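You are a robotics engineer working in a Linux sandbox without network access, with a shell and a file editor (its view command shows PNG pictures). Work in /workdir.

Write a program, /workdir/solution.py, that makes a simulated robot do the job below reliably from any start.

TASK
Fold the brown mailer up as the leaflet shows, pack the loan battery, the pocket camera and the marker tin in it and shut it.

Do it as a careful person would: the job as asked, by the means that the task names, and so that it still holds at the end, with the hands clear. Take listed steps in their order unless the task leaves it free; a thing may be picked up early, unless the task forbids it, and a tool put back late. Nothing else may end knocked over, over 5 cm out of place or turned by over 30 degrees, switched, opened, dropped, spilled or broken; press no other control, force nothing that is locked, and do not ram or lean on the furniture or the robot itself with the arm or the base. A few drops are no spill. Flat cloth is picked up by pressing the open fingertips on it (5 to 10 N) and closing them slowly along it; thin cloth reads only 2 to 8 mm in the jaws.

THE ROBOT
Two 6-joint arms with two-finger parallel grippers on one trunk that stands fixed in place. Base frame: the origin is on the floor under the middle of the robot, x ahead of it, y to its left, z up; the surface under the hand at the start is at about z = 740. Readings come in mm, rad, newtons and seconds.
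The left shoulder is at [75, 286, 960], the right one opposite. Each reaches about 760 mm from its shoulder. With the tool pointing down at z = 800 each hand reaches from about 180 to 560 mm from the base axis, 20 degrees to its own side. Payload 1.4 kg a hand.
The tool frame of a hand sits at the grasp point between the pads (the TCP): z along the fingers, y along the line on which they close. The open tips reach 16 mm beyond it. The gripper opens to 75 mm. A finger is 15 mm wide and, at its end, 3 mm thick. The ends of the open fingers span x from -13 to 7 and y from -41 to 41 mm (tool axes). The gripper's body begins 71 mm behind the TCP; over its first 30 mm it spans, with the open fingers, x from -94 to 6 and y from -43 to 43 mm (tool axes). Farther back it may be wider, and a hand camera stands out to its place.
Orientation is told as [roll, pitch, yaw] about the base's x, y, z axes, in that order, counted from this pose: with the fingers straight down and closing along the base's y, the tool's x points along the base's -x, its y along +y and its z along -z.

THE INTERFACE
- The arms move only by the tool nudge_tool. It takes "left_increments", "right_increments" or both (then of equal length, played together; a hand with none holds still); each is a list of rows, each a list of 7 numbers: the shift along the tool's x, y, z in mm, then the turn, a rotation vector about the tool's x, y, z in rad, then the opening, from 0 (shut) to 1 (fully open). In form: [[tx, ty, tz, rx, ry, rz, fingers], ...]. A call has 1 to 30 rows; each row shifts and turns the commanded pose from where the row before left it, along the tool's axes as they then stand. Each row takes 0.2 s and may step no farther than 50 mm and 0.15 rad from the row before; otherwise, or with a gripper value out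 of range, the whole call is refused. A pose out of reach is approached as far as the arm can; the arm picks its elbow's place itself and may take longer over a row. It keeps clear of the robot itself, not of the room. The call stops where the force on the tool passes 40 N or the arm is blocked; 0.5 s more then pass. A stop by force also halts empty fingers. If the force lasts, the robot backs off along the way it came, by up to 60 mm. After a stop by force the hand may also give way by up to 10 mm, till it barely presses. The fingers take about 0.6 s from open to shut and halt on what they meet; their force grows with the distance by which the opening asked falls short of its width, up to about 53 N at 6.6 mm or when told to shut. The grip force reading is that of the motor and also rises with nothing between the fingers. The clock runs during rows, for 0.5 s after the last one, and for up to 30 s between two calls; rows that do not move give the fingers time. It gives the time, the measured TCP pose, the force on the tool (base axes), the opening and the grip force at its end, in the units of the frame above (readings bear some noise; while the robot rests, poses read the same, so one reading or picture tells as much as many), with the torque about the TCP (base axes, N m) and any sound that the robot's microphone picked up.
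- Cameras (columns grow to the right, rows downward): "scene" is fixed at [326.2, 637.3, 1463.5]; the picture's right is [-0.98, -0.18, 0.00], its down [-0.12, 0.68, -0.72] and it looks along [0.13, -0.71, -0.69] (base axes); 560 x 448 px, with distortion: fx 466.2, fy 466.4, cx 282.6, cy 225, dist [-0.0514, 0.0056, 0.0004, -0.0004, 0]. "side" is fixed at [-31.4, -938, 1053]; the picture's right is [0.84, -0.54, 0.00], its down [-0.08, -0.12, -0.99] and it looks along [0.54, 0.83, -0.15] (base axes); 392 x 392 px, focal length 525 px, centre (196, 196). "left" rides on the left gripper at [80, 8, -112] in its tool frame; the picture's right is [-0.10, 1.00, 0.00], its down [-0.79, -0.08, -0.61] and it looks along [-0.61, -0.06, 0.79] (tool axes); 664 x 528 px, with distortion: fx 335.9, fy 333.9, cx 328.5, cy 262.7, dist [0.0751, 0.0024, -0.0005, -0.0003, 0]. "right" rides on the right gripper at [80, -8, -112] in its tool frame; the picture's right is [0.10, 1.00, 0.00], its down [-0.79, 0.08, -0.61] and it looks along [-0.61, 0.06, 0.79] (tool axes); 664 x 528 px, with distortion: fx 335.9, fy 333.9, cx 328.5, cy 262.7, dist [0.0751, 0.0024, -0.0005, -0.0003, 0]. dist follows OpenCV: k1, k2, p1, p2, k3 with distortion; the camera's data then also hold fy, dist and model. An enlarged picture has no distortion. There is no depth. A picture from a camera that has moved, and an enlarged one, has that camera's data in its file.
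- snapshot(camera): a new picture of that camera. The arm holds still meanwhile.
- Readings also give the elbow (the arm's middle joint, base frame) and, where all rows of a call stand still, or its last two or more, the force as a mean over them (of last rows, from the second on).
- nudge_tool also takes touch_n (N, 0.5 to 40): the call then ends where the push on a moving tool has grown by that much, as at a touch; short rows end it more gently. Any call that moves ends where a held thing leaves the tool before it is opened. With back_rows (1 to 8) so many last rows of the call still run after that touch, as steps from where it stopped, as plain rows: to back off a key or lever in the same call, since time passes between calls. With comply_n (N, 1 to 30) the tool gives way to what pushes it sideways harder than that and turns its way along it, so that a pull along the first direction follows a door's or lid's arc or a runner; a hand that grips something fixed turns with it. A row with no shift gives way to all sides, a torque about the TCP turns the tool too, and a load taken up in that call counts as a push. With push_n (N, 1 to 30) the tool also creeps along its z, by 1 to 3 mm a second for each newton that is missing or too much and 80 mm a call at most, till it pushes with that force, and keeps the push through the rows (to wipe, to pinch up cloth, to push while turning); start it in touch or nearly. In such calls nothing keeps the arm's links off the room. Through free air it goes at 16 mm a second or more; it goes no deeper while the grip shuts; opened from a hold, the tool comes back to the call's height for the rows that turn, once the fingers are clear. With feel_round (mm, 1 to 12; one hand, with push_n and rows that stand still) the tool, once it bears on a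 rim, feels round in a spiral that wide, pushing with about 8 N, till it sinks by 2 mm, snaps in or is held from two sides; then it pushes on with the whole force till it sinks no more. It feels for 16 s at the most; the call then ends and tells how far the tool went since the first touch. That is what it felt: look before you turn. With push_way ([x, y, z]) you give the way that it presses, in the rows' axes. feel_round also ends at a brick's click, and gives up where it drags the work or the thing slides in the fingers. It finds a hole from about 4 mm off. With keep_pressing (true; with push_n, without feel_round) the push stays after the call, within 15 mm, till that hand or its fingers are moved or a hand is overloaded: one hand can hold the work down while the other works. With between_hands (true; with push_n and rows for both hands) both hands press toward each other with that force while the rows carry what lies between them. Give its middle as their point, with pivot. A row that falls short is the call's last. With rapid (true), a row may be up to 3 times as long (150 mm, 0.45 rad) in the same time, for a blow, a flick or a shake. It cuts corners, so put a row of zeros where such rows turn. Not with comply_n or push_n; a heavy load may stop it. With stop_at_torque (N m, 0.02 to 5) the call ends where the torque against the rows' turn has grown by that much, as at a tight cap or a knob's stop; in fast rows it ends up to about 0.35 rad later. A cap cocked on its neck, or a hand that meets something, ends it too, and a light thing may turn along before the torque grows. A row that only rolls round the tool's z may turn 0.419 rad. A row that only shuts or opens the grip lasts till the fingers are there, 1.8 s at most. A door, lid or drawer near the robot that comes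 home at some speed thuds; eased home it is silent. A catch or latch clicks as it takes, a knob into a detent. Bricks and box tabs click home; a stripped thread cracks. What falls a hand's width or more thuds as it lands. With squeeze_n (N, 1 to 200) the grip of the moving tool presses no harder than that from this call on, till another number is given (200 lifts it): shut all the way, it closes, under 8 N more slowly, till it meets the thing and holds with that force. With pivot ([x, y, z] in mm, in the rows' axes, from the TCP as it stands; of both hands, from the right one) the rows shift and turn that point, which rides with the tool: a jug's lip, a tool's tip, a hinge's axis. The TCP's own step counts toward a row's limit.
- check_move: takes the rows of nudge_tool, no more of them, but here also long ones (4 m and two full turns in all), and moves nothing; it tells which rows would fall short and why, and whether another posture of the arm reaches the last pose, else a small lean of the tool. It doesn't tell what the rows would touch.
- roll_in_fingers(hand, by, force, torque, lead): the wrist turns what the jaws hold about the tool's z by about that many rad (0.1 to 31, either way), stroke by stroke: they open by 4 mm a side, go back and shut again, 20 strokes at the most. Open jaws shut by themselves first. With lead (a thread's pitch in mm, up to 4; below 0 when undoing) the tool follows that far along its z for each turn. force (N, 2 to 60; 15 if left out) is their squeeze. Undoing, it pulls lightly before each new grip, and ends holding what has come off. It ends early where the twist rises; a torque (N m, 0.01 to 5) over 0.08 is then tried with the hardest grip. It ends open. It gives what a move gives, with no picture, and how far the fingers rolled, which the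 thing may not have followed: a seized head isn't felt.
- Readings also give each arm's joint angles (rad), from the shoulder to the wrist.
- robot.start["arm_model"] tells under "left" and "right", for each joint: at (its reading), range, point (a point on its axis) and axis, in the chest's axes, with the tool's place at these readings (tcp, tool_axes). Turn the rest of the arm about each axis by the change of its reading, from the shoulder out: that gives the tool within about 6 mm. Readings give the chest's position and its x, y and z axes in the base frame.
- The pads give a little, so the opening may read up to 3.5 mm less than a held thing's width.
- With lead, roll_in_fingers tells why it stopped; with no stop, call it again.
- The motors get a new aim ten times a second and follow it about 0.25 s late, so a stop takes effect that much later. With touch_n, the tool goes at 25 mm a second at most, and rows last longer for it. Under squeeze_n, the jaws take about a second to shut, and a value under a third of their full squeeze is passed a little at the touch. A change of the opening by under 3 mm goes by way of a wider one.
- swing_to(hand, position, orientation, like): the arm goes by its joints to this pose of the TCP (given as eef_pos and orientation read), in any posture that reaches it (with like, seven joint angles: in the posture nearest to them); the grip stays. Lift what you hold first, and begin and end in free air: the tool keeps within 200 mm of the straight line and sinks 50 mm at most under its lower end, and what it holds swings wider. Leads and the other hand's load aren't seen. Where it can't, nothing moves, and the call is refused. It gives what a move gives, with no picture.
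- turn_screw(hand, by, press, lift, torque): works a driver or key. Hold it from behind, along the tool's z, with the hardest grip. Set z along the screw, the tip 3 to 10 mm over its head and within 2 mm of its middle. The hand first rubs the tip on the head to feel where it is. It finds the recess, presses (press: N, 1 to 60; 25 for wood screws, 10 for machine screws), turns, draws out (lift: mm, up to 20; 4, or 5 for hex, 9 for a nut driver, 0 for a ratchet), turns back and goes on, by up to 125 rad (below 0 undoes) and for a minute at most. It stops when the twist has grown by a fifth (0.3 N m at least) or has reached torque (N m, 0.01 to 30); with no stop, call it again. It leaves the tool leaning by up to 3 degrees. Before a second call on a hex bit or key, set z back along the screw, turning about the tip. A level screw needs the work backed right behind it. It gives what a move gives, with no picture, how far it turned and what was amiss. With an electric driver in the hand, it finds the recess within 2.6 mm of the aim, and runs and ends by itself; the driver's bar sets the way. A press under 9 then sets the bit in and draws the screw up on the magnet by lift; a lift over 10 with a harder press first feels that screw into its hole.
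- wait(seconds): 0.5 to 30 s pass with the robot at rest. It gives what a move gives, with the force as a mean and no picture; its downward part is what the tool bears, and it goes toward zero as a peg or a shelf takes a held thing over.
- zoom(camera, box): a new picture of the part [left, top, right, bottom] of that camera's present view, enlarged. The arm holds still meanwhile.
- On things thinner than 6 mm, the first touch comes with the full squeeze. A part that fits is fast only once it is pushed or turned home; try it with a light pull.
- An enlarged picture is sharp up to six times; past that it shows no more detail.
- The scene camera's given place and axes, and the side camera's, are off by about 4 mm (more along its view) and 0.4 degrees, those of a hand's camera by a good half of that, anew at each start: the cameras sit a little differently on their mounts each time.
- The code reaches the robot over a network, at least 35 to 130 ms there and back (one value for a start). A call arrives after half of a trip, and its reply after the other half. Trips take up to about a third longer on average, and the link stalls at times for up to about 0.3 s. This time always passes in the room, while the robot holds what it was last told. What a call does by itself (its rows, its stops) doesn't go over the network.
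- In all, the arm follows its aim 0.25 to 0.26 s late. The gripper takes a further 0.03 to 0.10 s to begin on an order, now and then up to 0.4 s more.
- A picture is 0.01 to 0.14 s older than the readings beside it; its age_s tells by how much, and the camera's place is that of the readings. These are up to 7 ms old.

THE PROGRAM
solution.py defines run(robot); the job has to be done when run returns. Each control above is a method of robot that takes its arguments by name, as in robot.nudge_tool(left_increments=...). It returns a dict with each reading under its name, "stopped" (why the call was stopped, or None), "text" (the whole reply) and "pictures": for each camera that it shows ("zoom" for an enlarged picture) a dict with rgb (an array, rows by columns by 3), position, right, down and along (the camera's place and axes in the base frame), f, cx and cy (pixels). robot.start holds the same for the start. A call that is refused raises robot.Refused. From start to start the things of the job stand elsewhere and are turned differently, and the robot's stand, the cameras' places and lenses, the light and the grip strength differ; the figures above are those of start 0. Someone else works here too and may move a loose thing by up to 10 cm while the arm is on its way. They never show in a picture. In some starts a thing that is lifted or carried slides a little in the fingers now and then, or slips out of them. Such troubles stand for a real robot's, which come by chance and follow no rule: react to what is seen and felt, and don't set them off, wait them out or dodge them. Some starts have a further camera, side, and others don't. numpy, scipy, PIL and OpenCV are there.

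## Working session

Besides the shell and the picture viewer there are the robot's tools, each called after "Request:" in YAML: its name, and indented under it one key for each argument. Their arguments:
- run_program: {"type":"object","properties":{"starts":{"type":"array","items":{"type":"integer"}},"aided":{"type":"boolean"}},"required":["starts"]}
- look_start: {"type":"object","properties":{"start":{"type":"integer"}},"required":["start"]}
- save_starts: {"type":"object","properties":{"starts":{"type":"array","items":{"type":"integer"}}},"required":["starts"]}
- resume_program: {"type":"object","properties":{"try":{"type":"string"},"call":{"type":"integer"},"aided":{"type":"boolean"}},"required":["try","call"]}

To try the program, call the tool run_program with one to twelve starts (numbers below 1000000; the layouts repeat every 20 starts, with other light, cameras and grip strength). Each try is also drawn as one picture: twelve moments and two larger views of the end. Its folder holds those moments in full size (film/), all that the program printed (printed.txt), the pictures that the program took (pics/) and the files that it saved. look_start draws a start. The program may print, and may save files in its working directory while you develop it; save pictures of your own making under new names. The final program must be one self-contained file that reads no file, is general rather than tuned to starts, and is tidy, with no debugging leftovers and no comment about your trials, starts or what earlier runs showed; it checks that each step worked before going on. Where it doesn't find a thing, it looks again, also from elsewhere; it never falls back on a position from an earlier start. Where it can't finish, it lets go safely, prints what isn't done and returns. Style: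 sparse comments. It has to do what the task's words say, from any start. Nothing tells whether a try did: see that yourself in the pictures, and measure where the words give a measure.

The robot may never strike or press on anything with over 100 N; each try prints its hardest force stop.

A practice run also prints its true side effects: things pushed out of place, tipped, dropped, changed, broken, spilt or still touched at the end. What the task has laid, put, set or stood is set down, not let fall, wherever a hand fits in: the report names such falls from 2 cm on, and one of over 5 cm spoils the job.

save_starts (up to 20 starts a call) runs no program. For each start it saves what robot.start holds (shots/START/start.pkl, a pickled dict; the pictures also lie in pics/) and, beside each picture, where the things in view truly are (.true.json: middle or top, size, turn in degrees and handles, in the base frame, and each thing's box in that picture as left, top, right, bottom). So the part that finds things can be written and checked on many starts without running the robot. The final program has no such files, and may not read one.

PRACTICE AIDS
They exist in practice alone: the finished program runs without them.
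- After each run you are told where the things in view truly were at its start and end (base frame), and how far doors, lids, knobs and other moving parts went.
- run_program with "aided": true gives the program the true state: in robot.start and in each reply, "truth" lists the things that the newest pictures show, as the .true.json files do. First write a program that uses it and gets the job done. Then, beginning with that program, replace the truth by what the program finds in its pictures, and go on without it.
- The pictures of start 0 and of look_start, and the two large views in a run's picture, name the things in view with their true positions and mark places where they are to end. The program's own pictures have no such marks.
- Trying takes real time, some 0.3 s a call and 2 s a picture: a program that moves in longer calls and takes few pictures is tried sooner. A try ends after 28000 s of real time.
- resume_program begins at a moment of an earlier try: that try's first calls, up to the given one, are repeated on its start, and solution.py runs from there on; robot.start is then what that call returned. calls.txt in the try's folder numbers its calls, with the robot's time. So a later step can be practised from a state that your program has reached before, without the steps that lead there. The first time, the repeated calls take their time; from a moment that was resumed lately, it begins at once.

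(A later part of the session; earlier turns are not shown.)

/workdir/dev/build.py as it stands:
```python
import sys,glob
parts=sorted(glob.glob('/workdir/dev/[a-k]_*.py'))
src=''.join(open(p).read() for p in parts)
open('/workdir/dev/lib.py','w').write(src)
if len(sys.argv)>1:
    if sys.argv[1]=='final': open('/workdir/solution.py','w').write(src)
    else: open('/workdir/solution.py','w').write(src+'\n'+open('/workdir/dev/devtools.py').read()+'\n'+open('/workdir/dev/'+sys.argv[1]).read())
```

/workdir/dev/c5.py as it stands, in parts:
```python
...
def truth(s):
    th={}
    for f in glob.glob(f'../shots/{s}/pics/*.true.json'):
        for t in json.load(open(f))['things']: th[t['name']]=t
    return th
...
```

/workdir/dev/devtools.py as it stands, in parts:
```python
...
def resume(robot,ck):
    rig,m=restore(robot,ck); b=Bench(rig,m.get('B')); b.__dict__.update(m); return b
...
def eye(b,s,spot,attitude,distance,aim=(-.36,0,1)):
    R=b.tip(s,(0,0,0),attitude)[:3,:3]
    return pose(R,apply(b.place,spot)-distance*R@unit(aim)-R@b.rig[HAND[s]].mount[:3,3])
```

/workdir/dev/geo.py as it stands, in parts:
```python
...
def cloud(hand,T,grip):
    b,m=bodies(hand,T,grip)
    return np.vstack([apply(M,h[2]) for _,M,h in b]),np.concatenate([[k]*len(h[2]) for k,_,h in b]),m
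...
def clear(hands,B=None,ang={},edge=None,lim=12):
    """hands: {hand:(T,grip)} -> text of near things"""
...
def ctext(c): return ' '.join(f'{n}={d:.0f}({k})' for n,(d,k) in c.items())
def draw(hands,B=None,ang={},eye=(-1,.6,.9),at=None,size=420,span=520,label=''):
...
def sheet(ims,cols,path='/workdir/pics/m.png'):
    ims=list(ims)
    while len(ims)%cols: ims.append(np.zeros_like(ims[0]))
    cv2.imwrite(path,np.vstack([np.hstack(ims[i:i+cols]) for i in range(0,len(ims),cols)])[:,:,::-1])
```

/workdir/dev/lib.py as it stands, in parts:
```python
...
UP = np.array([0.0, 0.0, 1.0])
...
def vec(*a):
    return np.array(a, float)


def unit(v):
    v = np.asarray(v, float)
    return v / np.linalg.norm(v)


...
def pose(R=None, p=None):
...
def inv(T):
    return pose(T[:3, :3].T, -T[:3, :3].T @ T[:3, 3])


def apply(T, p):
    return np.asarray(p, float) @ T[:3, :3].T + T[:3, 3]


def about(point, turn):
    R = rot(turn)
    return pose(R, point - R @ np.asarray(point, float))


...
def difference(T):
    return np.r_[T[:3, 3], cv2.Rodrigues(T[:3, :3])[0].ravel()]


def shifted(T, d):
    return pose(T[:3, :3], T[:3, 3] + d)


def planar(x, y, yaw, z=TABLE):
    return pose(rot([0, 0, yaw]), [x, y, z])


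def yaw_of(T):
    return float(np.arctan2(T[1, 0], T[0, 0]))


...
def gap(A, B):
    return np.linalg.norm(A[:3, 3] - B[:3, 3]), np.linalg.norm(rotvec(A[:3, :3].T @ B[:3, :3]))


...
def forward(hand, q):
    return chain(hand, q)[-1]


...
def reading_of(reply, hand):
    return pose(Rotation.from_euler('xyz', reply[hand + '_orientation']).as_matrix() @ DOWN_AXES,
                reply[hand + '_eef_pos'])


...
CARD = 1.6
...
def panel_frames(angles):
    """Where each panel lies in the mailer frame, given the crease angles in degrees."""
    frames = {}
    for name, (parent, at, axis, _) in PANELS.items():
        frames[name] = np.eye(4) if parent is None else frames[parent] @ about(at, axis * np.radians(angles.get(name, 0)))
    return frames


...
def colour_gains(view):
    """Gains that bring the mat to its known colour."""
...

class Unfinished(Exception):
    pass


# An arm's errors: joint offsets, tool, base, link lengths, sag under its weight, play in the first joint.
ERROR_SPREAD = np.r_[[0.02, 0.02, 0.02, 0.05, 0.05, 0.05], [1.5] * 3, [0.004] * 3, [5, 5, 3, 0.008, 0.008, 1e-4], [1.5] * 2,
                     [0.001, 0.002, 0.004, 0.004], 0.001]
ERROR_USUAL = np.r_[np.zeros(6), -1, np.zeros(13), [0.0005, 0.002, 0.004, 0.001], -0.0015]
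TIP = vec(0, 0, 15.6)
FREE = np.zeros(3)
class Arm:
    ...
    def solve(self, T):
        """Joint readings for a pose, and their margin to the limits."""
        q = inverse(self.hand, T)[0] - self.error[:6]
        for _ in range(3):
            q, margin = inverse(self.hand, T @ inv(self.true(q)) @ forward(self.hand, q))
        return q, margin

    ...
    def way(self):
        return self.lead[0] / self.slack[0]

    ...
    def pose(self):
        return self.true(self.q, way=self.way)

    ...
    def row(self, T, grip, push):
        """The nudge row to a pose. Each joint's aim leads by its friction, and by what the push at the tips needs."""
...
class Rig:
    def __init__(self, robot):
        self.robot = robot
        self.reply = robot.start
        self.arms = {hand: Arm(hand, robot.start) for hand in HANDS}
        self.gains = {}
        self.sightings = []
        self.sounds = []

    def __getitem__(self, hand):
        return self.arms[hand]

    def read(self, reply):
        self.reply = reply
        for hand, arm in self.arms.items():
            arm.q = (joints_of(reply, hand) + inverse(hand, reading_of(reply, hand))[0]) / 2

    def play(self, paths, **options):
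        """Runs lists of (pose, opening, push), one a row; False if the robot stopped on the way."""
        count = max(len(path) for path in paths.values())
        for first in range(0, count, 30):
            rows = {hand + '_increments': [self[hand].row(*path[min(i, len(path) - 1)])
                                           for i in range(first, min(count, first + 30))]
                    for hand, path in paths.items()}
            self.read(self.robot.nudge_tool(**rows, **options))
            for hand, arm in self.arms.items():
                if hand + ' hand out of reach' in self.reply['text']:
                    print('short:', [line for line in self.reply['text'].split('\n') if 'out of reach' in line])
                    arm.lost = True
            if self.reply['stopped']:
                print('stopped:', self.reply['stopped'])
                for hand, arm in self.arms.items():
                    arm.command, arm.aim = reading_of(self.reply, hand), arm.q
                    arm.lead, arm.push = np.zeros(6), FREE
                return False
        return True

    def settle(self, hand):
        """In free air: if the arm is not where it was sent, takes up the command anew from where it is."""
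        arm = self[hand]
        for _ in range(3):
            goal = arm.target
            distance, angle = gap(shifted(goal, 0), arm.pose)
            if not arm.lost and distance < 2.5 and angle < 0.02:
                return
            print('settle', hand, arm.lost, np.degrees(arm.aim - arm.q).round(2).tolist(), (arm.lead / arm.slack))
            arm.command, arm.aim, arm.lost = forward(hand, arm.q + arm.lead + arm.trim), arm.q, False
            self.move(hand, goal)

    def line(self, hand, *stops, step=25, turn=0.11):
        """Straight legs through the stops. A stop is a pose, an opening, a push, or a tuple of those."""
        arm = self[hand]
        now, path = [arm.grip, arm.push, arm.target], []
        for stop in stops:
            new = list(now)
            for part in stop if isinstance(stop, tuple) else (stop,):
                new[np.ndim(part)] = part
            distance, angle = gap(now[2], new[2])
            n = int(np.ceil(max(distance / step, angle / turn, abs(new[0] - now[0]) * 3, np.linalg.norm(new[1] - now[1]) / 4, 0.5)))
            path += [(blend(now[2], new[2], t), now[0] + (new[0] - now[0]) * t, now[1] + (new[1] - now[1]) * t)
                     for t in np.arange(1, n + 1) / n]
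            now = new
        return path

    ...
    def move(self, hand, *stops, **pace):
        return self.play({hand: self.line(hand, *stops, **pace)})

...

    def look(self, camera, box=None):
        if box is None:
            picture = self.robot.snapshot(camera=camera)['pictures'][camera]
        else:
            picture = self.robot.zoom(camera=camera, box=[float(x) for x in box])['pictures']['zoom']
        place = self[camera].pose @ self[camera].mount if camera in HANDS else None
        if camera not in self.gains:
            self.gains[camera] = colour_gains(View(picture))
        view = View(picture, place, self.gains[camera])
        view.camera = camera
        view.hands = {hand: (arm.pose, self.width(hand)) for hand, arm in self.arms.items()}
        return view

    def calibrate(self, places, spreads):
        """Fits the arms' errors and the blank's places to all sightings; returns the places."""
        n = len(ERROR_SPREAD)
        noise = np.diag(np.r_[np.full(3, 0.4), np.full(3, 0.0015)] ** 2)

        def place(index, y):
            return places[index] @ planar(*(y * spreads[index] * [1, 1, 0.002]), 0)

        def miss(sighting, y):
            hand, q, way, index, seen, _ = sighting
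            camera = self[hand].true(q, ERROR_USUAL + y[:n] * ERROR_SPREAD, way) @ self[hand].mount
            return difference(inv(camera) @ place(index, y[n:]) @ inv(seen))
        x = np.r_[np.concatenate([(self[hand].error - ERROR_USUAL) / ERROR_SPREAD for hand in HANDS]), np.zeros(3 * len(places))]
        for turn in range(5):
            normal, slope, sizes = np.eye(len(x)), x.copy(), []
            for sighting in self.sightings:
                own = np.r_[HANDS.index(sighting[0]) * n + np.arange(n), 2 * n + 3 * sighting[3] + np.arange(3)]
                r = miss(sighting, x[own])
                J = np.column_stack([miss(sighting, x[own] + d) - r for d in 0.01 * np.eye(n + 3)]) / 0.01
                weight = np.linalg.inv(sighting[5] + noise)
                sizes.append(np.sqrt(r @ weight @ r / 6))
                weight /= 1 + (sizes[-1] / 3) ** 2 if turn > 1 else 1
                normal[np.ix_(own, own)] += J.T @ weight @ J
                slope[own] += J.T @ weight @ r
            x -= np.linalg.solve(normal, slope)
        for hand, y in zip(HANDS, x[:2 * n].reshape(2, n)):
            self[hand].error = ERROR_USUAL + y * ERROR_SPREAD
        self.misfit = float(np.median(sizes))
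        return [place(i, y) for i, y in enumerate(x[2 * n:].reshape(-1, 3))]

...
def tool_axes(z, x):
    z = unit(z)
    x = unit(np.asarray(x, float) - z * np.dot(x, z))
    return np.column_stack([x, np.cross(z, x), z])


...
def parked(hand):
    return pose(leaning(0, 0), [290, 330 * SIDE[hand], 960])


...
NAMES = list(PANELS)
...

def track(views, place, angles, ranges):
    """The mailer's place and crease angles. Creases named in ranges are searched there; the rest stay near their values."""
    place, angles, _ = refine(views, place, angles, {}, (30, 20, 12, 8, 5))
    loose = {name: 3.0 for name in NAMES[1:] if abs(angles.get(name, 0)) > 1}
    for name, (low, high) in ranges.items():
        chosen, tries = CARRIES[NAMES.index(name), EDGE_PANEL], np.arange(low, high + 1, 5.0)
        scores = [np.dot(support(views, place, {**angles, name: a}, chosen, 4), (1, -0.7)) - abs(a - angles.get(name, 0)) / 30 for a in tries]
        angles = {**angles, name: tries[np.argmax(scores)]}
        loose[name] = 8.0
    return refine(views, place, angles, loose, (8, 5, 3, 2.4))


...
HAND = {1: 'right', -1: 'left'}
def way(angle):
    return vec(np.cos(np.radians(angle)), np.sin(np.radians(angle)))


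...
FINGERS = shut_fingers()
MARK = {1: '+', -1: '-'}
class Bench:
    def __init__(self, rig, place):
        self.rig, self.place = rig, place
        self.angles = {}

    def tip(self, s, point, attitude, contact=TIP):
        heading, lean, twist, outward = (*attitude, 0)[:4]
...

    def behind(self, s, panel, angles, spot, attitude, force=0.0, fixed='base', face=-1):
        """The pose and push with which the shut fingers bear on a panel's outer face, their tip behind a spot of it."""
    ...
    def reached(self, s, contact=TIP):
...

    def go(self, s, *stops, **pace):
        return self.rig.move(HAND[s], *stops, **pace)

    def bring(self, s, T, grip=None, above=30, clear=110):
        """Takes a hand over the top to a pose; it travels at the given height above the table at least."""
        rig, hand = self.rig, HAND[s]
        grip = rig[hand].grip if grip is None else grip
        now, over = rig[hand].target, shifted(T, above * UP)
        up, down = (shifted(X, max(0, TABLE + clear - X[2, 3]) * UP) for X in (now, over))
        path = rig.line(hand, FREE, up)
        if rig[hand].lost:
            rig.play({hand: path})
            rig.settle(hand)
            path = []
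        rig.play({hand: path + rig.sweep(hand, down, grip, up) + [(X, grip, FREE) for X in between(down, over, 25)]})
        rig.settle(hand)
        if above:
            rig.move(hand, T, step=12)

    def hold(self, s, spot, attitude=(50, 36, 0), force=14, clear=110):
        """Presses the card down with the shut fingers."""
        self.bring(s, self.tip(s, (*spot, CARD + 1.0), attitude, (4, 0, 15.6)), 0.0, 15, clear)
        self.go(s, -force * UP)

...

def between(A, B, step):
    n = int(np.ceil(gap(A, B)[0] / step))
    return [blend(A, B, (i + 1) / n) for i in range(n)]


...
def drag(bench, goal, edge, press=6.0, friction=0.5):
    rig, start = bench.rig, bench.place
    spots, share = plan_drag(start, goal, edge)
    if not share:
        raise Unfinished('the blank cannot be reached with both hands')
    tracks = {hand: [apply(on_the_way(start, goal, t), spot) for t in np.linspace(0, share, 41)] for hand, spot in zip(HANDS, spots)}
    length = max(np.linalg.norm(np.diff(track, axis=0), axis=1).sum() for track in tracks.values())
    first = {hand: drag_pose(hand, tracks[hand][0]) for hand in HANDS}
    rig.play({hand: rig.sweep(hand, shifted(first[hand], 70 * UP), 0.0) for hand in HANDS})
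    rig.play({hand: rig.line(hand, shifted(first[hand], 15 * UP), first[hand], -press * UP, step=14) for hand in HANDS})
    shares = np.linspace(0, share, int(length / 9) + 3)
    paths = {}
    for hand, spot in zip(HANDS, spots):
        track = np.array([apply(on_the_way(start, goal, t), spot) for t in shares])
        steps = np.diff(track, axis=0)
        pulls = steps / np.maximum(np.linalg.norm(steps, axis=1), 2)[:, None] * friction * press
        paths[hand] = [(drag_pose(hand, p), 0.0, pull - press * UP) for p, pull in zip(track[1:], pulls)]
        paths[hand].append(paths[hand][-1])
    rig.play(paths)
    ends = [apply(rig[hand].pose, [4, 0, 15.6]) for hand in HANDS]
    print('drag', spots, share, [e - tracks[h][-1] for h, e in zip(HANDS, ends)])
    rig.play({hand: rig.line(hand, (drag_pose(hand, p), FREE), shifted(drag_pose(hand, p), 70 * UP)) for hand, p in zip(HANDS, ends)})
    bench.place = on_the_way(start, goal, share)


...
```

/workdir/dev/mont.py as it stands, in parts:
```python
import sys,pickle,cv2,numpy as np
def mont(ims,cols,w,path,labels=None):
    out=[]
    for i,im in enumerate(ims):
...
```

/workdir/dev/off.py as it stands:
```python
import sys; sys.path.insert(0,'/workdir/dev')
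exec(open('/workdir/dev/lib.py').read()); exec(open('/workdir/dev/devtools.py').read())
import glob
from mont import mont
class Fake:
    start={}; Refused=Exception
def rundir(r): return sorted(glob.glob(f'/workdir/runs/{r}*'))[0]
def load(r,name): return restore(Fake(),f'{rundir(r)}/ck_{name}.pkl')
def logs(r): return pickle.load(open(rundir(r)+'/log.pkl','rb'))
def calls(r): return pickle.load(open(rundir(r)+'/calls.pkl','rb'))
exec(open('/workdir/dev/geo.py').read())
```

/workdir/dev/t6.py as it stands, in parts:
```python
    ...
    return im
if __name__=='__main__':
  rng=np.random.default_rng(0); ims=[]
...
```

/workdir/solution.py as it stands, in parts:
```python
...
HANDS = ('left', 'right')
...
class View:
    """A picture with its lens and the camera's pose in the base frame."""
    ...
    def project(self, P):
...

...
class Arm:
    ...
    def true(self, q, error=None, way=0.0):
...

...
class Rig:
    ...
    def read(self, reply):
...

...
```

View /workdir/pics/m.png

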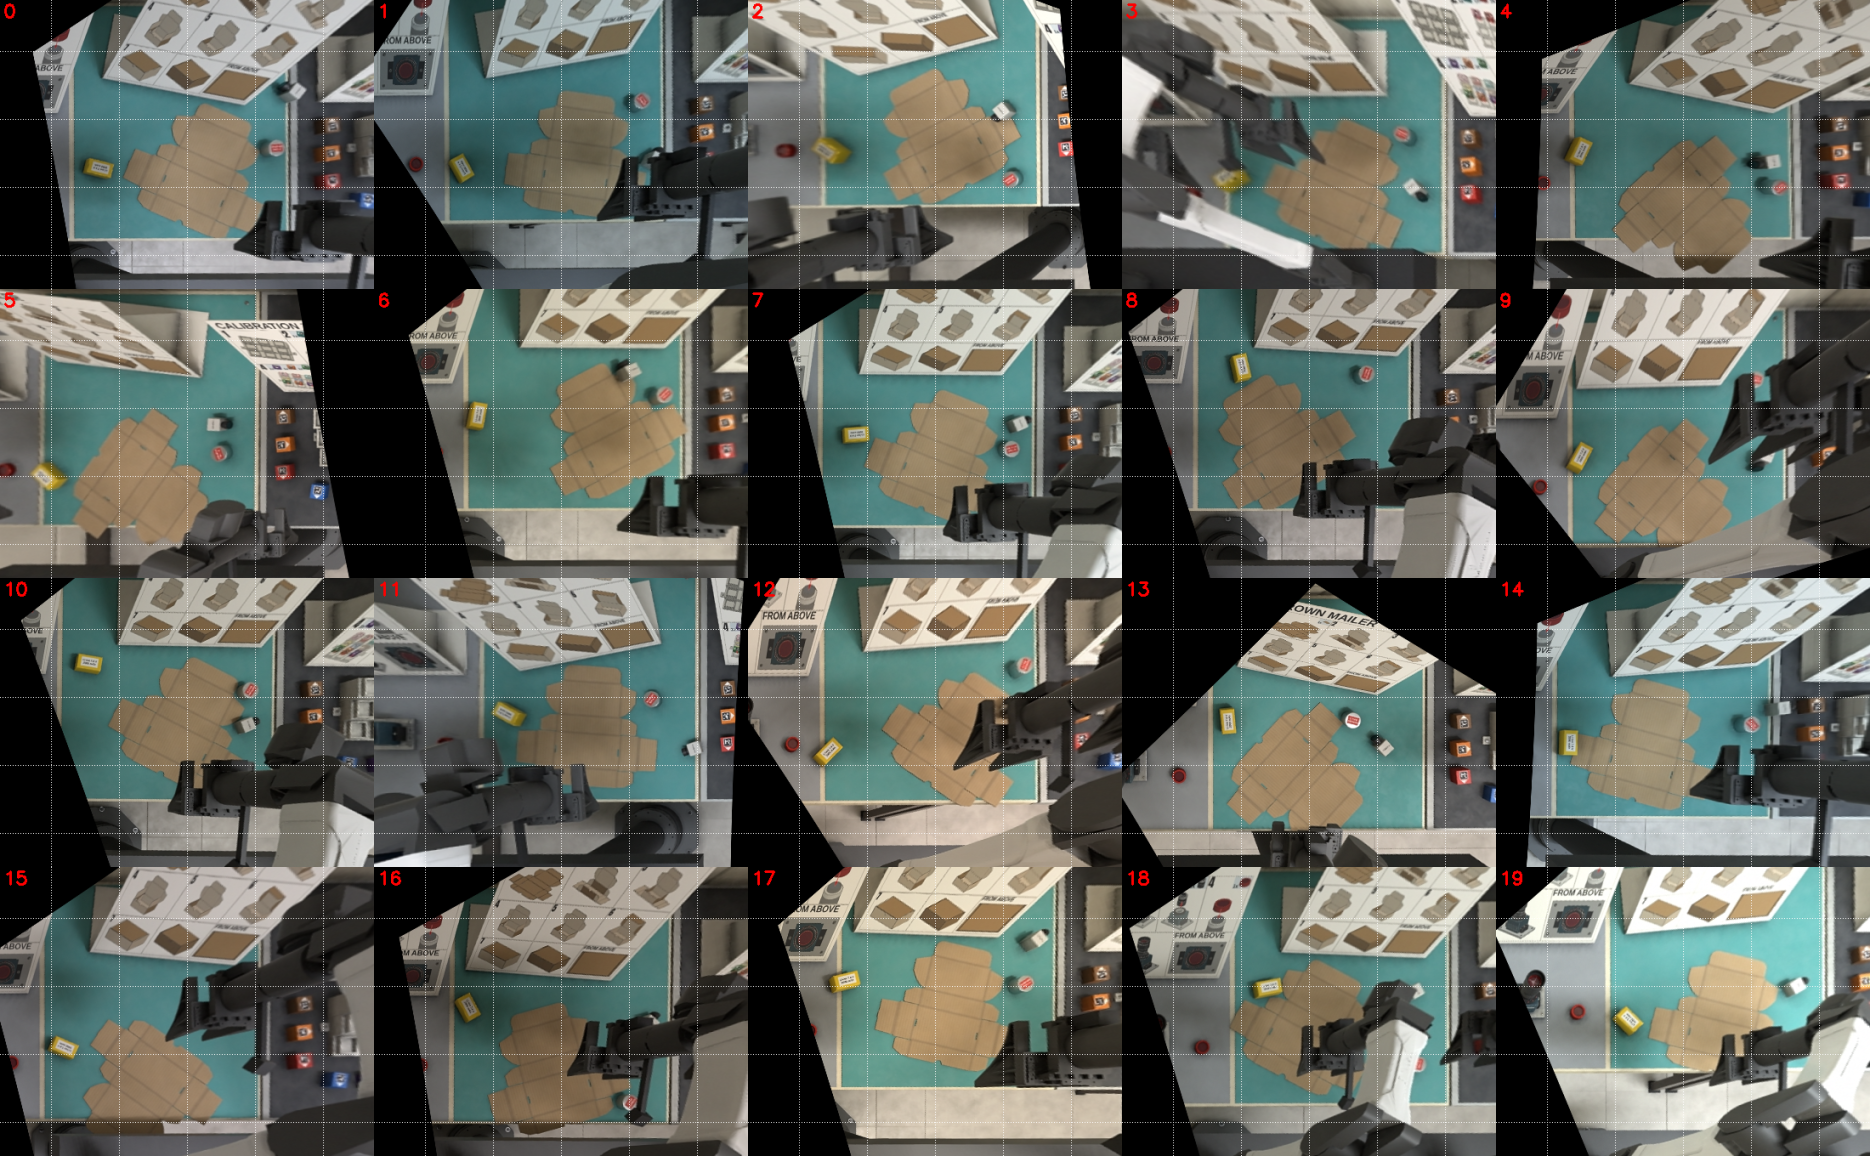

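```bash
cd /workdir/dev; cat > q.py <<'E'
exec(open('/workdir/dev/off.py').read())
import json
ims={}
for s in range(20):
  st=pickle.load(open(f'../shots/{s}/start.pkl','rb'))
  for c in HANDS:
    for t in json.load(open(glob.glob(f'../shots/{s}/pics/*{c}.true.json')[0]))['things']:
        if t['name'] in('loan battery','pocket camera','marker tin'):
            v=View(st['pictures'][c]); p=v.project(np.array(t['centre']))
            if 60<p[0]<600 and 50<p[1]<470: ims.setdefault(t['name'],[]).append(st['pictures'][c]['rgb'][int(p[1])-48:int(p[1])+48,int(p[0])-60:int(p[0])+60])
print({k:len(v) for k,v in ims.items()}); mont(ims['pocket camera'][:10]+ims['marker tin'][:4]+ims['loan battery'][:4],6,230,'/workdir/pics/m.png')
E
python3 q.py; for r in 036 037 038 039 040; do f=$(ls -d ../runs/$r*)/solution.py; echo "### $r";  awk '/^def run\(/{p=1} p' $f; done | cut -c1-300; cat ../runs/040*/printed.txt | cut -c1-200
```

```text
{'loan battery': 23, 'pocket camera': 32, 'marker tin': 32}
### 036
def run(robot):
    b=resume(robot,'032:raised'); rig=b.rig; spy=rig.robot
    try:
        advance(rig,'034',189); b.angles.update({'outer-':90,'top-':65,'inner-':115})
        b.go(1,FREE,b.tip(1,(50,-3,80),(60,35,5)),b.tip(1,(150,-20,130),(70,10,0)))
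        b.go(1,1.0,eye(b,1,(150,0,1),(90,-8,0),215,(-.45,0,1)))
        zoomh(b,'right',(91,0,1),18); zoomh(b,'right',(204,0,1),18)
        b.go(1,0.0,eye(b,1,(-91,0,5),(85,35,0),330,(-.2,0,1)))
        def at(z): return b.tip(-1,(93.5,-2,z),astride(0))
        for w in (7.6,6.8):
            rig.play({'left':rig.line('left',(12/75,FREE),at(42),step=8)},squeeze_n=200); show(b,'up %.1f'%rig.width('left'),'left')
            b.go(-1,w/75)
            b.go(-1,(at(28),-2*UP),step=3); show(b,'mid %.1f %s'%(rig.width('left'),b.reached(-1)),'left')
            b.go(-1,(at(10),-2*UP),step=3); show(b,'low %.1f %s'%(rig.width('left'),b.reached(-1)),'left')
            zoomh(b,'right',(-91,0,5),22)
    finally: spy.save()
### 037
def run(robot):
    b=resume(robot,'032:raised'); rig=b.rig; spy=rig.robot
    try:
        advance(rig,'034',189); b.angles.update({'outer-':90,'top-':65,'inner-':115})
        A=(70,56,-60)
        b.go(1,FREE,b.tip(1,(55,-8,75),(60,35,5)),b.tip(1,(60,-20,85),A),b.tip(1,(-60,-21,22),A))
        b.go(1,(b.tip(1,(-87,-23,11),A),b.push(1,-2.5,0,0)),step=8); show(b,'propped %s'%b.reached(1),'left')
        b.go(-1,.2); b.go(-1,b.tip(-1,(95,0,70),astride(12)),step=10); show(b,'off','left')
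        b.go(-1,0.0,b.tip(-1,(94,0,66),astride(25)))
        for f in (0,3,7,14):
            b.go(-1,(b.tip(-1,(94,0,58),astride(25)),b.push(-1,-.3*f,0,-f)),step=4); show(b,'press %d %s'%(f,b.reached(-1)),'left')
        b.go(1,(b.tip(1,(-60,-21,22),A),FREE)); show(b,'unpropped','left')
        b.go(-1,FREE,b.tip(-1,(100,0,90),astride(25))); show(b,'free','left')
    finally: spy.save()
### 038
def run(robot):
    b=resume(robot,'032:raised'); rig=b.rig; spy=rig.robot
    try:
        roll_side(b,-1,((35,15,55),(50,25,48),(65,32,42),(80,40,35),(90,50,25),(90,60,10)))
        b.go(-1,.25); show(b,'open','left'); b.go(-1,shifted(rig['left'].target,60*UP)); b.rest(-1); show(b,'done','left'); save(b,'left')
    finally: spy.save()
### 039
def run(robot):
    b=resume(robot,'031:back'); rig=b.rig; spy=rig.robot
    def lid(angles,f): b.go(1,*[b.behind(1,'lid',{'back':a},(55,np.interp(a,(60,110),(158,136))),LID_ATTITUDE,f) for a in angles],step=12)
    try:
        T=b.behind(1,'lid',{'back':70},(55,150),LID_ATTITUDE,0)[0]
        b.bring(1,shifted(T,b.push(1,120,0,0)),0.,0); b.go(1,T)
        lid(range(75,141,5),.9); lid(range(145,170,4),2.2); show(b,'back over'); show(b,'back over','left'); spy.wait(seconds=15)
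        lid(range(155,70,-10),0); b.angles['back']=95
        b.go(1,shifted(rig['right'].target,b.push(1,120,0,0))); b.rest(1); show(b,'back rel'); tsee(b); save(b,'back')
        carry_front(b,1,-55,b.angles['front']); b.angles['front']=90; b.rest(1); show(b,'front rel'); tsee(b); need(b,front=(75,125)); save(b,'walls')
    finally: spy.save()
### 040
def run(robot):
    b=resume(robot,'032:raised'); rig=b.rig; spy=rig.robot
    try:
        att=(45,38,45)
        T=b.behind(-1,'front',{'front':65},(55,-92),att)[0]
        b.bring(-1,T,0.,40,90)
        b.go(-1,*[b.behind(-1,'front',{'front':a},(55,-92),att,f) for a,f in((80,.5),(88,1.5),(95,3))],step=4); show(b,'front pushed'); spy.wait(seconds=3)
        b.go(-1,(T,FREE),shifted(T,60*UP)); show(b,'front rel')
        T=b.behind(-1,'lid',{'back':68},(55,125),LID_ATTITUDE)[0]
        b.bring(-1,shifted(T,b.push(-1,120,0,0)),0.,0,90); b.go(-1,T)
        b.go(-1,*[b.behind(-1,'lid',{'back':a},(55,125),LID_ATTITUDE,f) for a,f in((80,.3),(88,1),(95,2))],step=4); show(b,'back pushed'); spy.wait(seconds=3)
        b.go(-1,(T,FREE),shifted(T,b.push(-1,120,0,0))); show(b,'back rel'); save(b,'square')
        roll_side(b,-1,((35,15,55),(50,25,48),(65,32,42),(80,40,35),(90,50,25),(90,60,10)))
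        b.go(-1,.25); show(b,'open','left'); b.go(-1,shifted(rig['left'].target,60*UP)); b.rest(-1); show(b,'done','left'); save(b,'left')
    finally: spy.save()
 184 front pushed:  front=92 back=80 front ear+=87 back ear+=80 top+=1 front ear-=88 back ear-=84 outer-=38 top-=20 inner-=1 | -0,1,-1 tilt 0
 187 front rel:  front=85 back=80 lid=4 front ear+=87 back ear+=80 top+=1 wing+=19 front ear-=84 inner-=1 | -0,1,-1 tilt 0
stopped: stopped in row 12 (right hand): the force on the tool passed its limit at 40 N (the readings are from after the stop); the commanded pose is now the measured one
 191 back pushed:  front=85 back=88 lid=4 front ear+=87 back ear+=80 outer+=1 top+=1 back ear-=84 outer-=36 top-=21 wing-=1 | 1,-5,3 tilt 0
 194 back rel:  front=85 back=87 lid=4 front ear+=87 back ear+=80 outer+=1 top+=1 wing+=19 top-=19 wing-=1 | 1,-5,3 tilt 0
CK square 194 t 419.4
 197 over:  front=85 back=87 lid=4 front ear+=87 back ear+=80 front ear-=84 back ear-=84 outer-=39 top-=20 wing-=1 | 42,-2,4 tilt 0
 200 astride:  front=85 back=87 lid=4 front ear+=87 back ear+=80 front ear-=84 back ear-=84 outer-=24 top-=18 wing-=1 | 42,-2,4 tilt 0
 202 down:  front=85 back=86 lid=4 front ear+=87 back ear+=80 front ear-=84 back ear-=84 outer-=20 top-=18 wing-=1 | 42,-2,4 tilt 0
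 204 shut 0.1 [101.7 -13.8  24.7]:  front=85 back=86 lid=4 front ear+=87 back ear+=80 front ear-=84 back ear-=84 outer-=19 top-=18 wing-=1 | 42,-2,5 tilt 0
 206 down 0.1 [112.3 -34.5   8.3]:  front=85 back=85 lid=4 front ear+=87 back ear+=80 outer+=1 front ear-=84 back ear-=84 outer-=2 top-=18 | 32,-6,9 tilt 0
 208 down 0.1 [116.4 -40.    3.6]:  front=85 back=85 lid=4 front ear+=87 back ear+=80 outer+=1 front ear-=84 back ear-=84 top-=6 | 30,-8,9 tilt 0
 211 open:  front=85 back=84 lid=4 front ear+=87 back ear+=80 front ear-=84 back ear-=84 outer-=14 top-=14 wing-=1 | 36,-2,5 tilt 0
 214 done:  front=85 back=84 lid=4 front ear+=87 back ear+=80 top+=1 wing+=19 front ear-=84 back ear-=84 outer-=14 | 36,-2,5 tilt 0
CK left 214 t 444.3
```

View /workdir/pics/m.png

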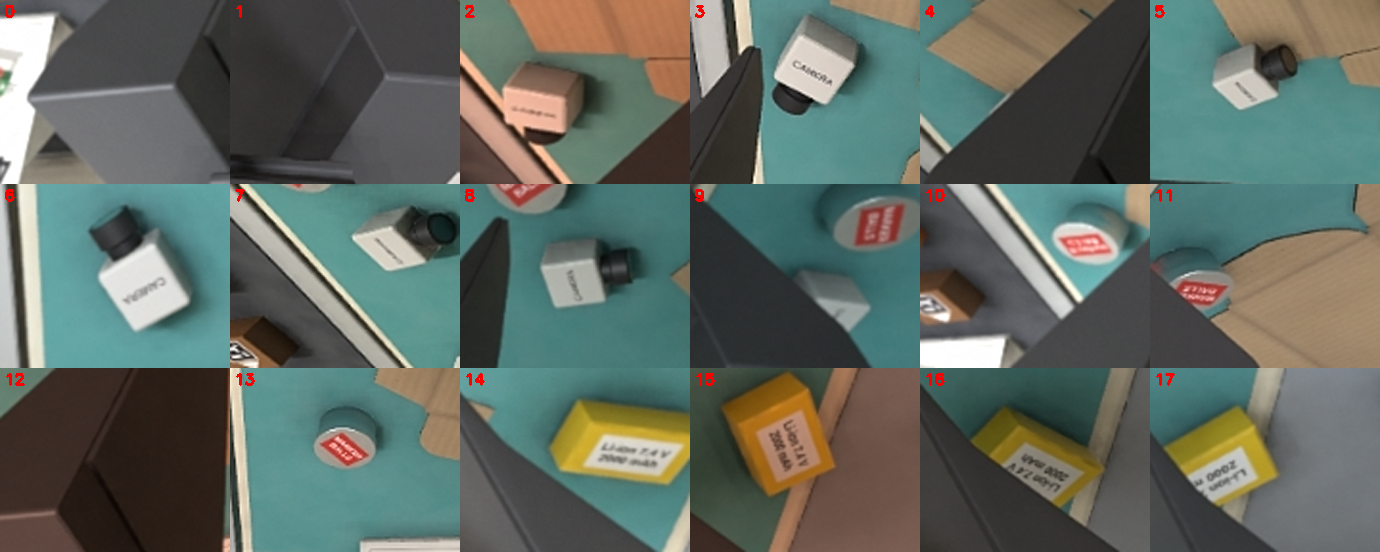

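```bash
cd /workdir; ls runs/053*/pics | head -8; head -5 runs/053*/calls.txt | cut -c1-150; tail -3 runs/053*/calls.txt | cut -c1-150; ls runs/007*/pics | head -30 | tr '\n' ' '; du -sh runs; df -h /workdir | tail -1; cat runs/053*/pics/$(ls runs/053*/pics | grep json | head -1) | tr -d '\n ' | cut -c1-600
cd dev; cat > q.py <<'E'
exec(open('/workdir/dev/off.py').read())
b=resume(Fake(),'047:right'); rig=b.rig
for att,d in (((62,30,0),320),((75,25,0),330),((100,30,0),330),((30,25,0),330),((62,45,0),330),((60,10,0),300)):
  o=[]
  for xc in (335,385,435):
    for yc in (-40,40):
      b.place=planar(xc,yc,-np.pi/2); T=eye(b,1,(-15,10,50),att,d); o.append(round(rig['right'].solve(T)[1],2))
  print(att,d,o,apply(inv(b.place)@T,TIP),apply(inv(b.place)@T,rig['right'].mount[:3,3]))
E
python3 q.py
```

```text
382_zoom.json
382_zoom.png
386_zoom.json
386_zoom.png
388_zoom.json
388_zoom.png
390_zoom.json
390_zoom.png
1 2.2 s nudge_tool
2 2.2 s snapshot
3 5.6 s nudge_tool
4 5.6 s snapshot
5 8.4 s nudge_tool
370 715.3 s nudge_tool
371 735.8 s wait
372 735.9 s snapshot
000_left.json 000_left.png 000_right.json 000_right.png 000_scene.json 000_scene.png 000_side.json 000_side.png 002_scene.json 002_scene.png 004_left.json 004_left.png 007_left.json 007_left.png 009_left.json 009_left.png 012_left.json 012_left.png 014_left.json 014_left.png 017_left.json 017_left.png 021_right.json 021_right.png 023_right.json 023_right.png 026_right.json 026_right.png 028_right.json 028_right.png 1.3G	runs
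/dev/vda        252G  2.8G   79G   4% /
{"position":[324.4,477.7,1557.0],"right":[-0.974,-0.2266,0.0],"down":[-0.1836,0.7891,-0.5862],"along":[0.1329,-0.571,-0.8101],"f":855.5,"cx":263.0,"cy":133.9,"age_s":0.098}
(62, 30, 0) 320 [np.float64(0.76), np.float64(0.83), np.float64(0.76), np.float64(0.81), np.float64(0.73), np.float64(0.76)] [ 80.9 -50.7 183.4] [ 200.8 -104.7  256.6]
(75, 25, 0) 330 [np.float64(0.53), np.float64(0.59), np.float64(0.5), np.float64(0.54), np.float64(0.44), np.float64(0.45)] [ 87.3 -26.3 199.9] [209.6 -50.2 284.2]
(100, 30, 0) 330 [np.float64(0.32), np.float64(0.42), np.float64(0.24), np.float64(0.31), np.float64(0.11), np.float64(0.15)] [105.5  22.5 189.9] [233.2  53.8 263. ]
(30, 25, 0) 330 [np.float64(0.63), np.float64(0.6), np.float64(0.66), np.float64(0.61), np.float64(0.66), np.float64(0.59)] [ 31.7 -88.  199.9] [ 101.3 -191.4  284.2]
(62, 45, 0) 330 [np.float64(0.44), np.float64(0.51), np.float64(0.59), np.float64(0.65), np.float64(0.76), np.float64(0.82)] [116.  -69.4 153.8] [ 248.6 -130.2  190.5]
(60, 10, 0) 300 [np.float64(0.33), np.float64(0.23), np.float64(0.27), np.float64(0.13), np.float64(0.16), np.float64(-0.2)] [ 24.7 -22.8 196.7] [114.1 -64.5 310.3]
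```

```bash
cd /workdir/dev; mkdir -p old; cp [a-k]_*.py devtools.py dry.py old/; python3 - <<'E'
import re
p='d_rig.py'; s=open(p).read()
s=s.replace('''class Unfinished(Exception):
    pass
''','''class Unfinished(Exception):
    """The job cannot be finished."""


class Mishap(Exception):
    """A step went wrong; it may be tried again."""
''')
s=s.replace('''        self.sightings = []
        self.sounds = []
''','''        self.sightings = []
        self.clicks = 0
        self.scene = View(robot.start['pictures']['scene']).given
        self.scene_error = np.eye(4)
''')
s=s.replace('''        self.reply = reply
        for hand, arm in self.arms.items():
            arm.q''','''        self.reply = reply
        self.clicks += 'click' in str(reply.get('heard'))
        for hand, arm in self.arms.items():
            arm.q''')
a=s.index('    def play('); b=s.index('    def line(')
s=s[:a]+'''    def play(self, paths, **options):
        """Runs lists of (pose, opening, push), one a row."""
        count = max(len(path) for path in paths.values())
        for first in range(0, count, 30):
            rows = {hand + '_increments': [self[hand].row(*path[min(i, len(path) - 1)])
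                                           for i in range(first, min(count, first + 30))]
                    for hand, path in paths.items()}
            self.read(self.robot.nudge_tool(**rows, **options))
            for hand, arm in self.arms.items():
                arm.lost |= hand + ' hand out of reach' in self.reply['text']
            if self.reply['stopped']:
                for hand, arm in self.arms.items():
                    arm.command, arm.aim = reading_of(self.reply, hand), arm.q
                    arm.lead, arm.push, arm.lost = np.zeros(6), FREE, True
                raise Mishap(self.reply['stopped'])

    def wait(self, seconds):
        self.read(self.robot.wait(seconds=seconds))

    def settle(self, hand):
        """In free air: brings the arm to where it was sent, by its readings."""
        arm = self[hand]
        for _ in range(3):
            goal = arm.target
            distance, angle = gap(goal, arm.pose)
            if arm.lost:
                arm.command = forward(hand, arm.q + arm.lead + arm.trim)
            elif distance > 1.5 or angle > 0.015:
                arm.trim = np.clip(arm.trim + arm.aim - arm.q, -0.04, 0.04)
            else:
                return
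            note('settle', hand, arm.lost, round(distance, 1))
            arm.aim, arm.lost = arm.q, False
            self.move(hand, goal)

'''+s[b:]
s=s.replace("        return self.play({hand: self.line(hand, *stops, **pace)})","        self.play({hand: self.line(hand, *stops, **pace)})")
a=s.index('    def look('); b=s.index('    def calibrate(')
s=s[:a]+'''    def grasp(self, hand, squeeze):
        """Shuts the fingers where they are; returns the width of what they hold."""
        self.play({hand: [(self[hand].target, 0.0, FREE)] * 6}, squeeze_n=squeeze)
        return self.width(hand)

    def look(self, camera, spot=None, radius=None):
        """A picture of a camera; of the scene camera also one that is enlarged round a spot."""
        if spot is None:
            picture = self.robot.snapshot(camera=camera)['pictures'][camera]
        else:
            whole = View(self.robot.start['pictures'][camera], self.scene_error @ self.scene)
            size = vec(*whole.rgb.shape[1::-1]) - 1
            half = size * min(0.5, radius * whole.focal[0] / np.linalg.norm(spot - whole.place[:3, 3]) / size[1])
            middle = np.clip(whole.project(spot), half, size - half)
            picture = self.robot.zoom(camera=camera, box=np.r_[middle - half, middle + half].tolist())['pictures']['zoom']
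        if camera not in self.gains:
            self.gains[camera] = colour_gains(View(picture))
        view = View(picture, None, self.gains[camera])
        view.place = self[camera].pose @ self[camera].mount if camera in HANDS else self.scene_error @ view.given
        return view

'''+s[b:]
open(p,'w').write(s)

p='g_bench.py'; s=open(p).read()
s=s.replace('''        self.angles = {}
''','''        self.angles = dict.fromkeys(NAMES[1:], 0.0)
        self.locked = []
        self.holds = {}
''')
s=s.replace("        return self.rig.move(HAND[s], *stops, **pace)","        self.rig.move(HAND[s], *stops, **pace)")
s=s.replace("""        grip = rig[hand].grip if grip is None else grip
""","""        grip = rig[hand].grip if grip is None else grip
        self.holds.pop(s, None)
""")
a=s.index('    def hold('); b=s.index('def between(')
s=s[:a]+'''    def shift(self, s, *by, **pace):
        self.holds.pop(s, None)
        self.go(s, FREE, shifted(self.rig[HAND[s]].target, self.push(s, *by)), **pace)

    def hold(self, s, spot, attitude=(50, 36, 0), clear=110):
        """Presses the card down with the shut fingers."""
        if self.holds.get(s) != spot:
            self.bring(s, self.tip(s, (*spot, CARD + 1.0), attitude, (4, 0, 15.6)), 0.0, 15, clear)
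            self.go(s, -14 * UP)
            self.holds[s] = spot
            note('hold', s, self.reached(s, (4, 0, 15.6)) - [*spot, CARD])

    def pinch(self, s, squeeze=40):
        """Shuts the fingers on card."""
        width = self.rig.grasp(HAND[s], squeeze)
        show(self, 'pinched %.1f' % width)
        if width < 0.5:
            raise Mishap('the fingers missed the card')

    def watch(self, s, attitude=(62, 36, 0), distance=340):
        """Takes a hand out of the way, to where its camera has the mailer in view."""
        arm = self.rig[HAND[s]]
        R = self.tip(s, (0, 0, 0), attitude)[:3, :3]
        T = pose(R, apply(self.place, [-15 * s, 10, 50]) - R @ (distance * unit([-0.36, 0, 1]) + arm.mount[:3, 3]))
        if gap(T, arm.target)[0] > 25:
            self.bring(s, T, 1.0, 0, 130)

    def let_go(self):
        """Draws both hands back along their fingers, opening them a little first if they pinch."""
        self.holds = {}
        for s, hand in HAND.items():
            arm = self.rig[hand]
            if self.reached(s)[2] < 230:
                grip = min(1.0, self.rig.width(hand) / 75 + 0.15) if self.rig.width(hand) > 0.5 else 0.0
                try:
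                    self.go(s, FREE, grip, shifted(arm.target @ pose(p=[0, 0, -55]), 15 * UP), step=12)
                except Mishap:
                    pass

    def inspect(self, ranges={}):
        """Measures the mailer anew; creases named in ranges may have come to lie anywhere in them."""
        free = [s for s in HAND if s not in self.holds]
        for s in free:
            self.watch(s)
        views = [self.rig.look('scene', apply(self.place, [0, 30, 40]), 230)] + [self.rig.look(HAND[s]) for s in free]
        self.place, self.angles, errors = track(views, self.place, self.angles, ranges, self.locked)

    def ensure(self, what, done, act, ranges, tries=3, needed=True):
        """Acts till the measured crease angles say that it is done."""
        for _ in range(tries):
            if done(self.angles):
                return
            note('STEP', what)
            try:
                act()
            except Mishap as mishap:
                print('While trying to ' + what + ':', mishap)
                self.let_go()
            self.inspect(ranges)
        if needed and not done(self.angles):
            raise Unfinished('could not ' + what)


'''+s[b:]
s=s.replace("""    print('drag', spots""","""    note('drag', spots""")
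open(p,'w').write(s)
p='f_track.py'; s=open(p).read()
s=s.replace("def track(views, place, angles, ranges):","def track(views, place, angles, ranges, locked):")
s=s.replace("if abs(angles.get(name, 0)) > 1}","if abs(angles[name]) > 1 and name not in locked}")
open(p,'w').write(s)
E
cat > i_fold.py <<'E'


# ---------------------------------------------------------------- folding

LID_ATTITUDE = (78, 76, -90)
FRONT_ATTITUDE = (45, 38, 45)
EAR_KEYS = {'front': ((-18, 70, 42, -30), (60, 70, 52, -80), (110, 75, 57, -90), (148, 80, 60, -90)),
            'back': ((-18, 95, 48, -90), (45, 75, 50, -90), (100, 58, 57, -90), (148, 50, 58, -90))}
ROLL_FROM_RAISED = ((35, 15, 55), (50, 25, 48), (65, 32, 42), (80, 40, 35), (90, 50, 25), (90, 60, 10))
ROLL_FROM_FLAT = ((25, 0, 62), (37, 0, 56), (50, 0, 50), (65, 2, 43), (80, 5, 36), (90, 15, 30), (90, 30, 25), (90, 45, 18),
                  (90, 60, 10))


def rolled(angles, s):
    return angles['top' + MARK[s]] + angles['inner' + MARK[s]]


def hold_flap(bench, s):
    bench.hold(s, (135, 0), (55, 42, -45), 45)


def catch_flap(bench, s):
    """Pushes on a side flap's edge and carries it up by friction, till the crease of the wall top gives."""
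    def at(angle, radius):
        out, up = way(angle)
        return bench.tip(s, (95.7 + radius * out, 22, radius * up), (0, 0, 0))

    def press(angle, along, lift=0.0):
        out, up = way(angle)
        return bench.push(s, -along * out - lift * up, 0, lift * out - along * up)
    bench.bring(s, at(0, 114), 0.0, 12)
    bench.go(s, -2 * UP, (at(0, 108.5), press(0, 4.2, -2)), step=12)
    bench.go(s, *[(at(a, r + 1), press(a, 2, 0.3)) for a, r in ((5, 106), (10, 105), (15, 104), (22, 102), (30, 98), (40, 92))], step=3)
    bench.go(s, (at(25, 112), FREE), at(25, 135), step=10)
    bench.angles['top' + MARK[s]] = 15


def lift_flap(bench, s, *holder):
    def act():
        bench.hold(-s, *holder)
        catch_flap(bench, s)
    bench.ensure('lift a side flap', lambda a: rolled(a, s) > 12, act, {'top' + MARK[s]: (0, 50)}, 8)


def prop_up(bench, s):
    """One hand tilts the blank by its raised flap, so that the other can slip its fingers under the lid."""
    pinch = bench.tip(s, (174, 0, 27), (90, 45, -90))

    def tilted(angle, lift):
        return shifted(about(apply(pinch, TIP), bench.place[:3, 0] * np.radians(angle)) @ pinch, lift * UP)
    bench.bring(s, pinch @ pose(p=[0, 0, -35]), 0.8, 10)
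    bench.go(s, pinch, step=12)
    bench.pinch(s, 50)
    bench.bring(-s, bench.tip(-s, (150, 150, 32), LID_ATTITUDE), 0.0, 25, 60)
    bench.go(s, tilted(22, 50), step=6, turn=0.04)
    show(bench, 'lifted')
    bench.go(-s, bench.tip(-s, (55, 155, 32), LID_ATTITUDE), step=12)
    bench.go(s, tilted(10, 12), step=6, turn=0.04)
    bench.go(s, 0.7, tilted(10, 12) @ pose(p=[0, 0, -45]), step=12)
    show(bench, 'propped')


def under_lid(bench, s, crease, angle, force=0.0):
    """The pose and push with which the fingers turn the lid, and all up to the crease, about that crease."""
    if crease == 'front':
        return bench.behind(s, 'lid', {crease: angle}, (55, 155), LID_ATTITUDE, force, 'front')
    return bench.behind(s, 'lid', {crease: angle}, (55, np.interp(angle, (60, 110), (158, 136))), LID_ATTITUDE, force)


def bend_by_lid(bench, s, crease, start, most, end, force, seconds):
    bench.go(s, *[under_lid(bench, s, crease, a, force) for a in range(start, most + 1, 4)], step=13)
    show(bench, crease + ' over')
    bench.rig.wait(seconds)
    bench.go(s, *[under_lid(bench, s, crease, a) for a in np.linspace(most - 8, end, 10)], step=16)


def start_creases(bench):
    """Gives the front and the back crease a first bend, so that the walls stand off the table."""
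    lift_flap(bench, -1, (10, 22), (85, 50, -90))
    prop_up(bench, -1)
    if bench.angles['front'] < 15:
        bench.hold(-1, (-10, -80))
        bend_by_lid(bench, 1, 'front', 18, 82, 15, 0.5, 4)
        bench.angles['front'] = 33
    bench.hold(-1, (-10, 30), (80, 25, -45), 50)
    bend_by_lid(bench, 1, 'back', 35, 75, 25, 0.5, 2)
    bench.angles.update({'back': 35, 'wing+': 19})
    bench.shift(1, 120, 0, 0)
    bench.shift(-1, 0, -15, 40)


def raise_back(bench):
    hold_flap(bench, -1)
    start = int(bench.angles['back'])
    first = under_lid(bench, 1, 'back', max(18, start - 12))[0]
    bench.bring(1, shifted(first, bench.push(1, 110, 0, 0)), 0.0, 20, 60)
    bench.go(1, first)
    bend_by_lid(bench, 1, 'back', start, 160, 72, 0.9, 25)
    bench.angles['back'] = 88
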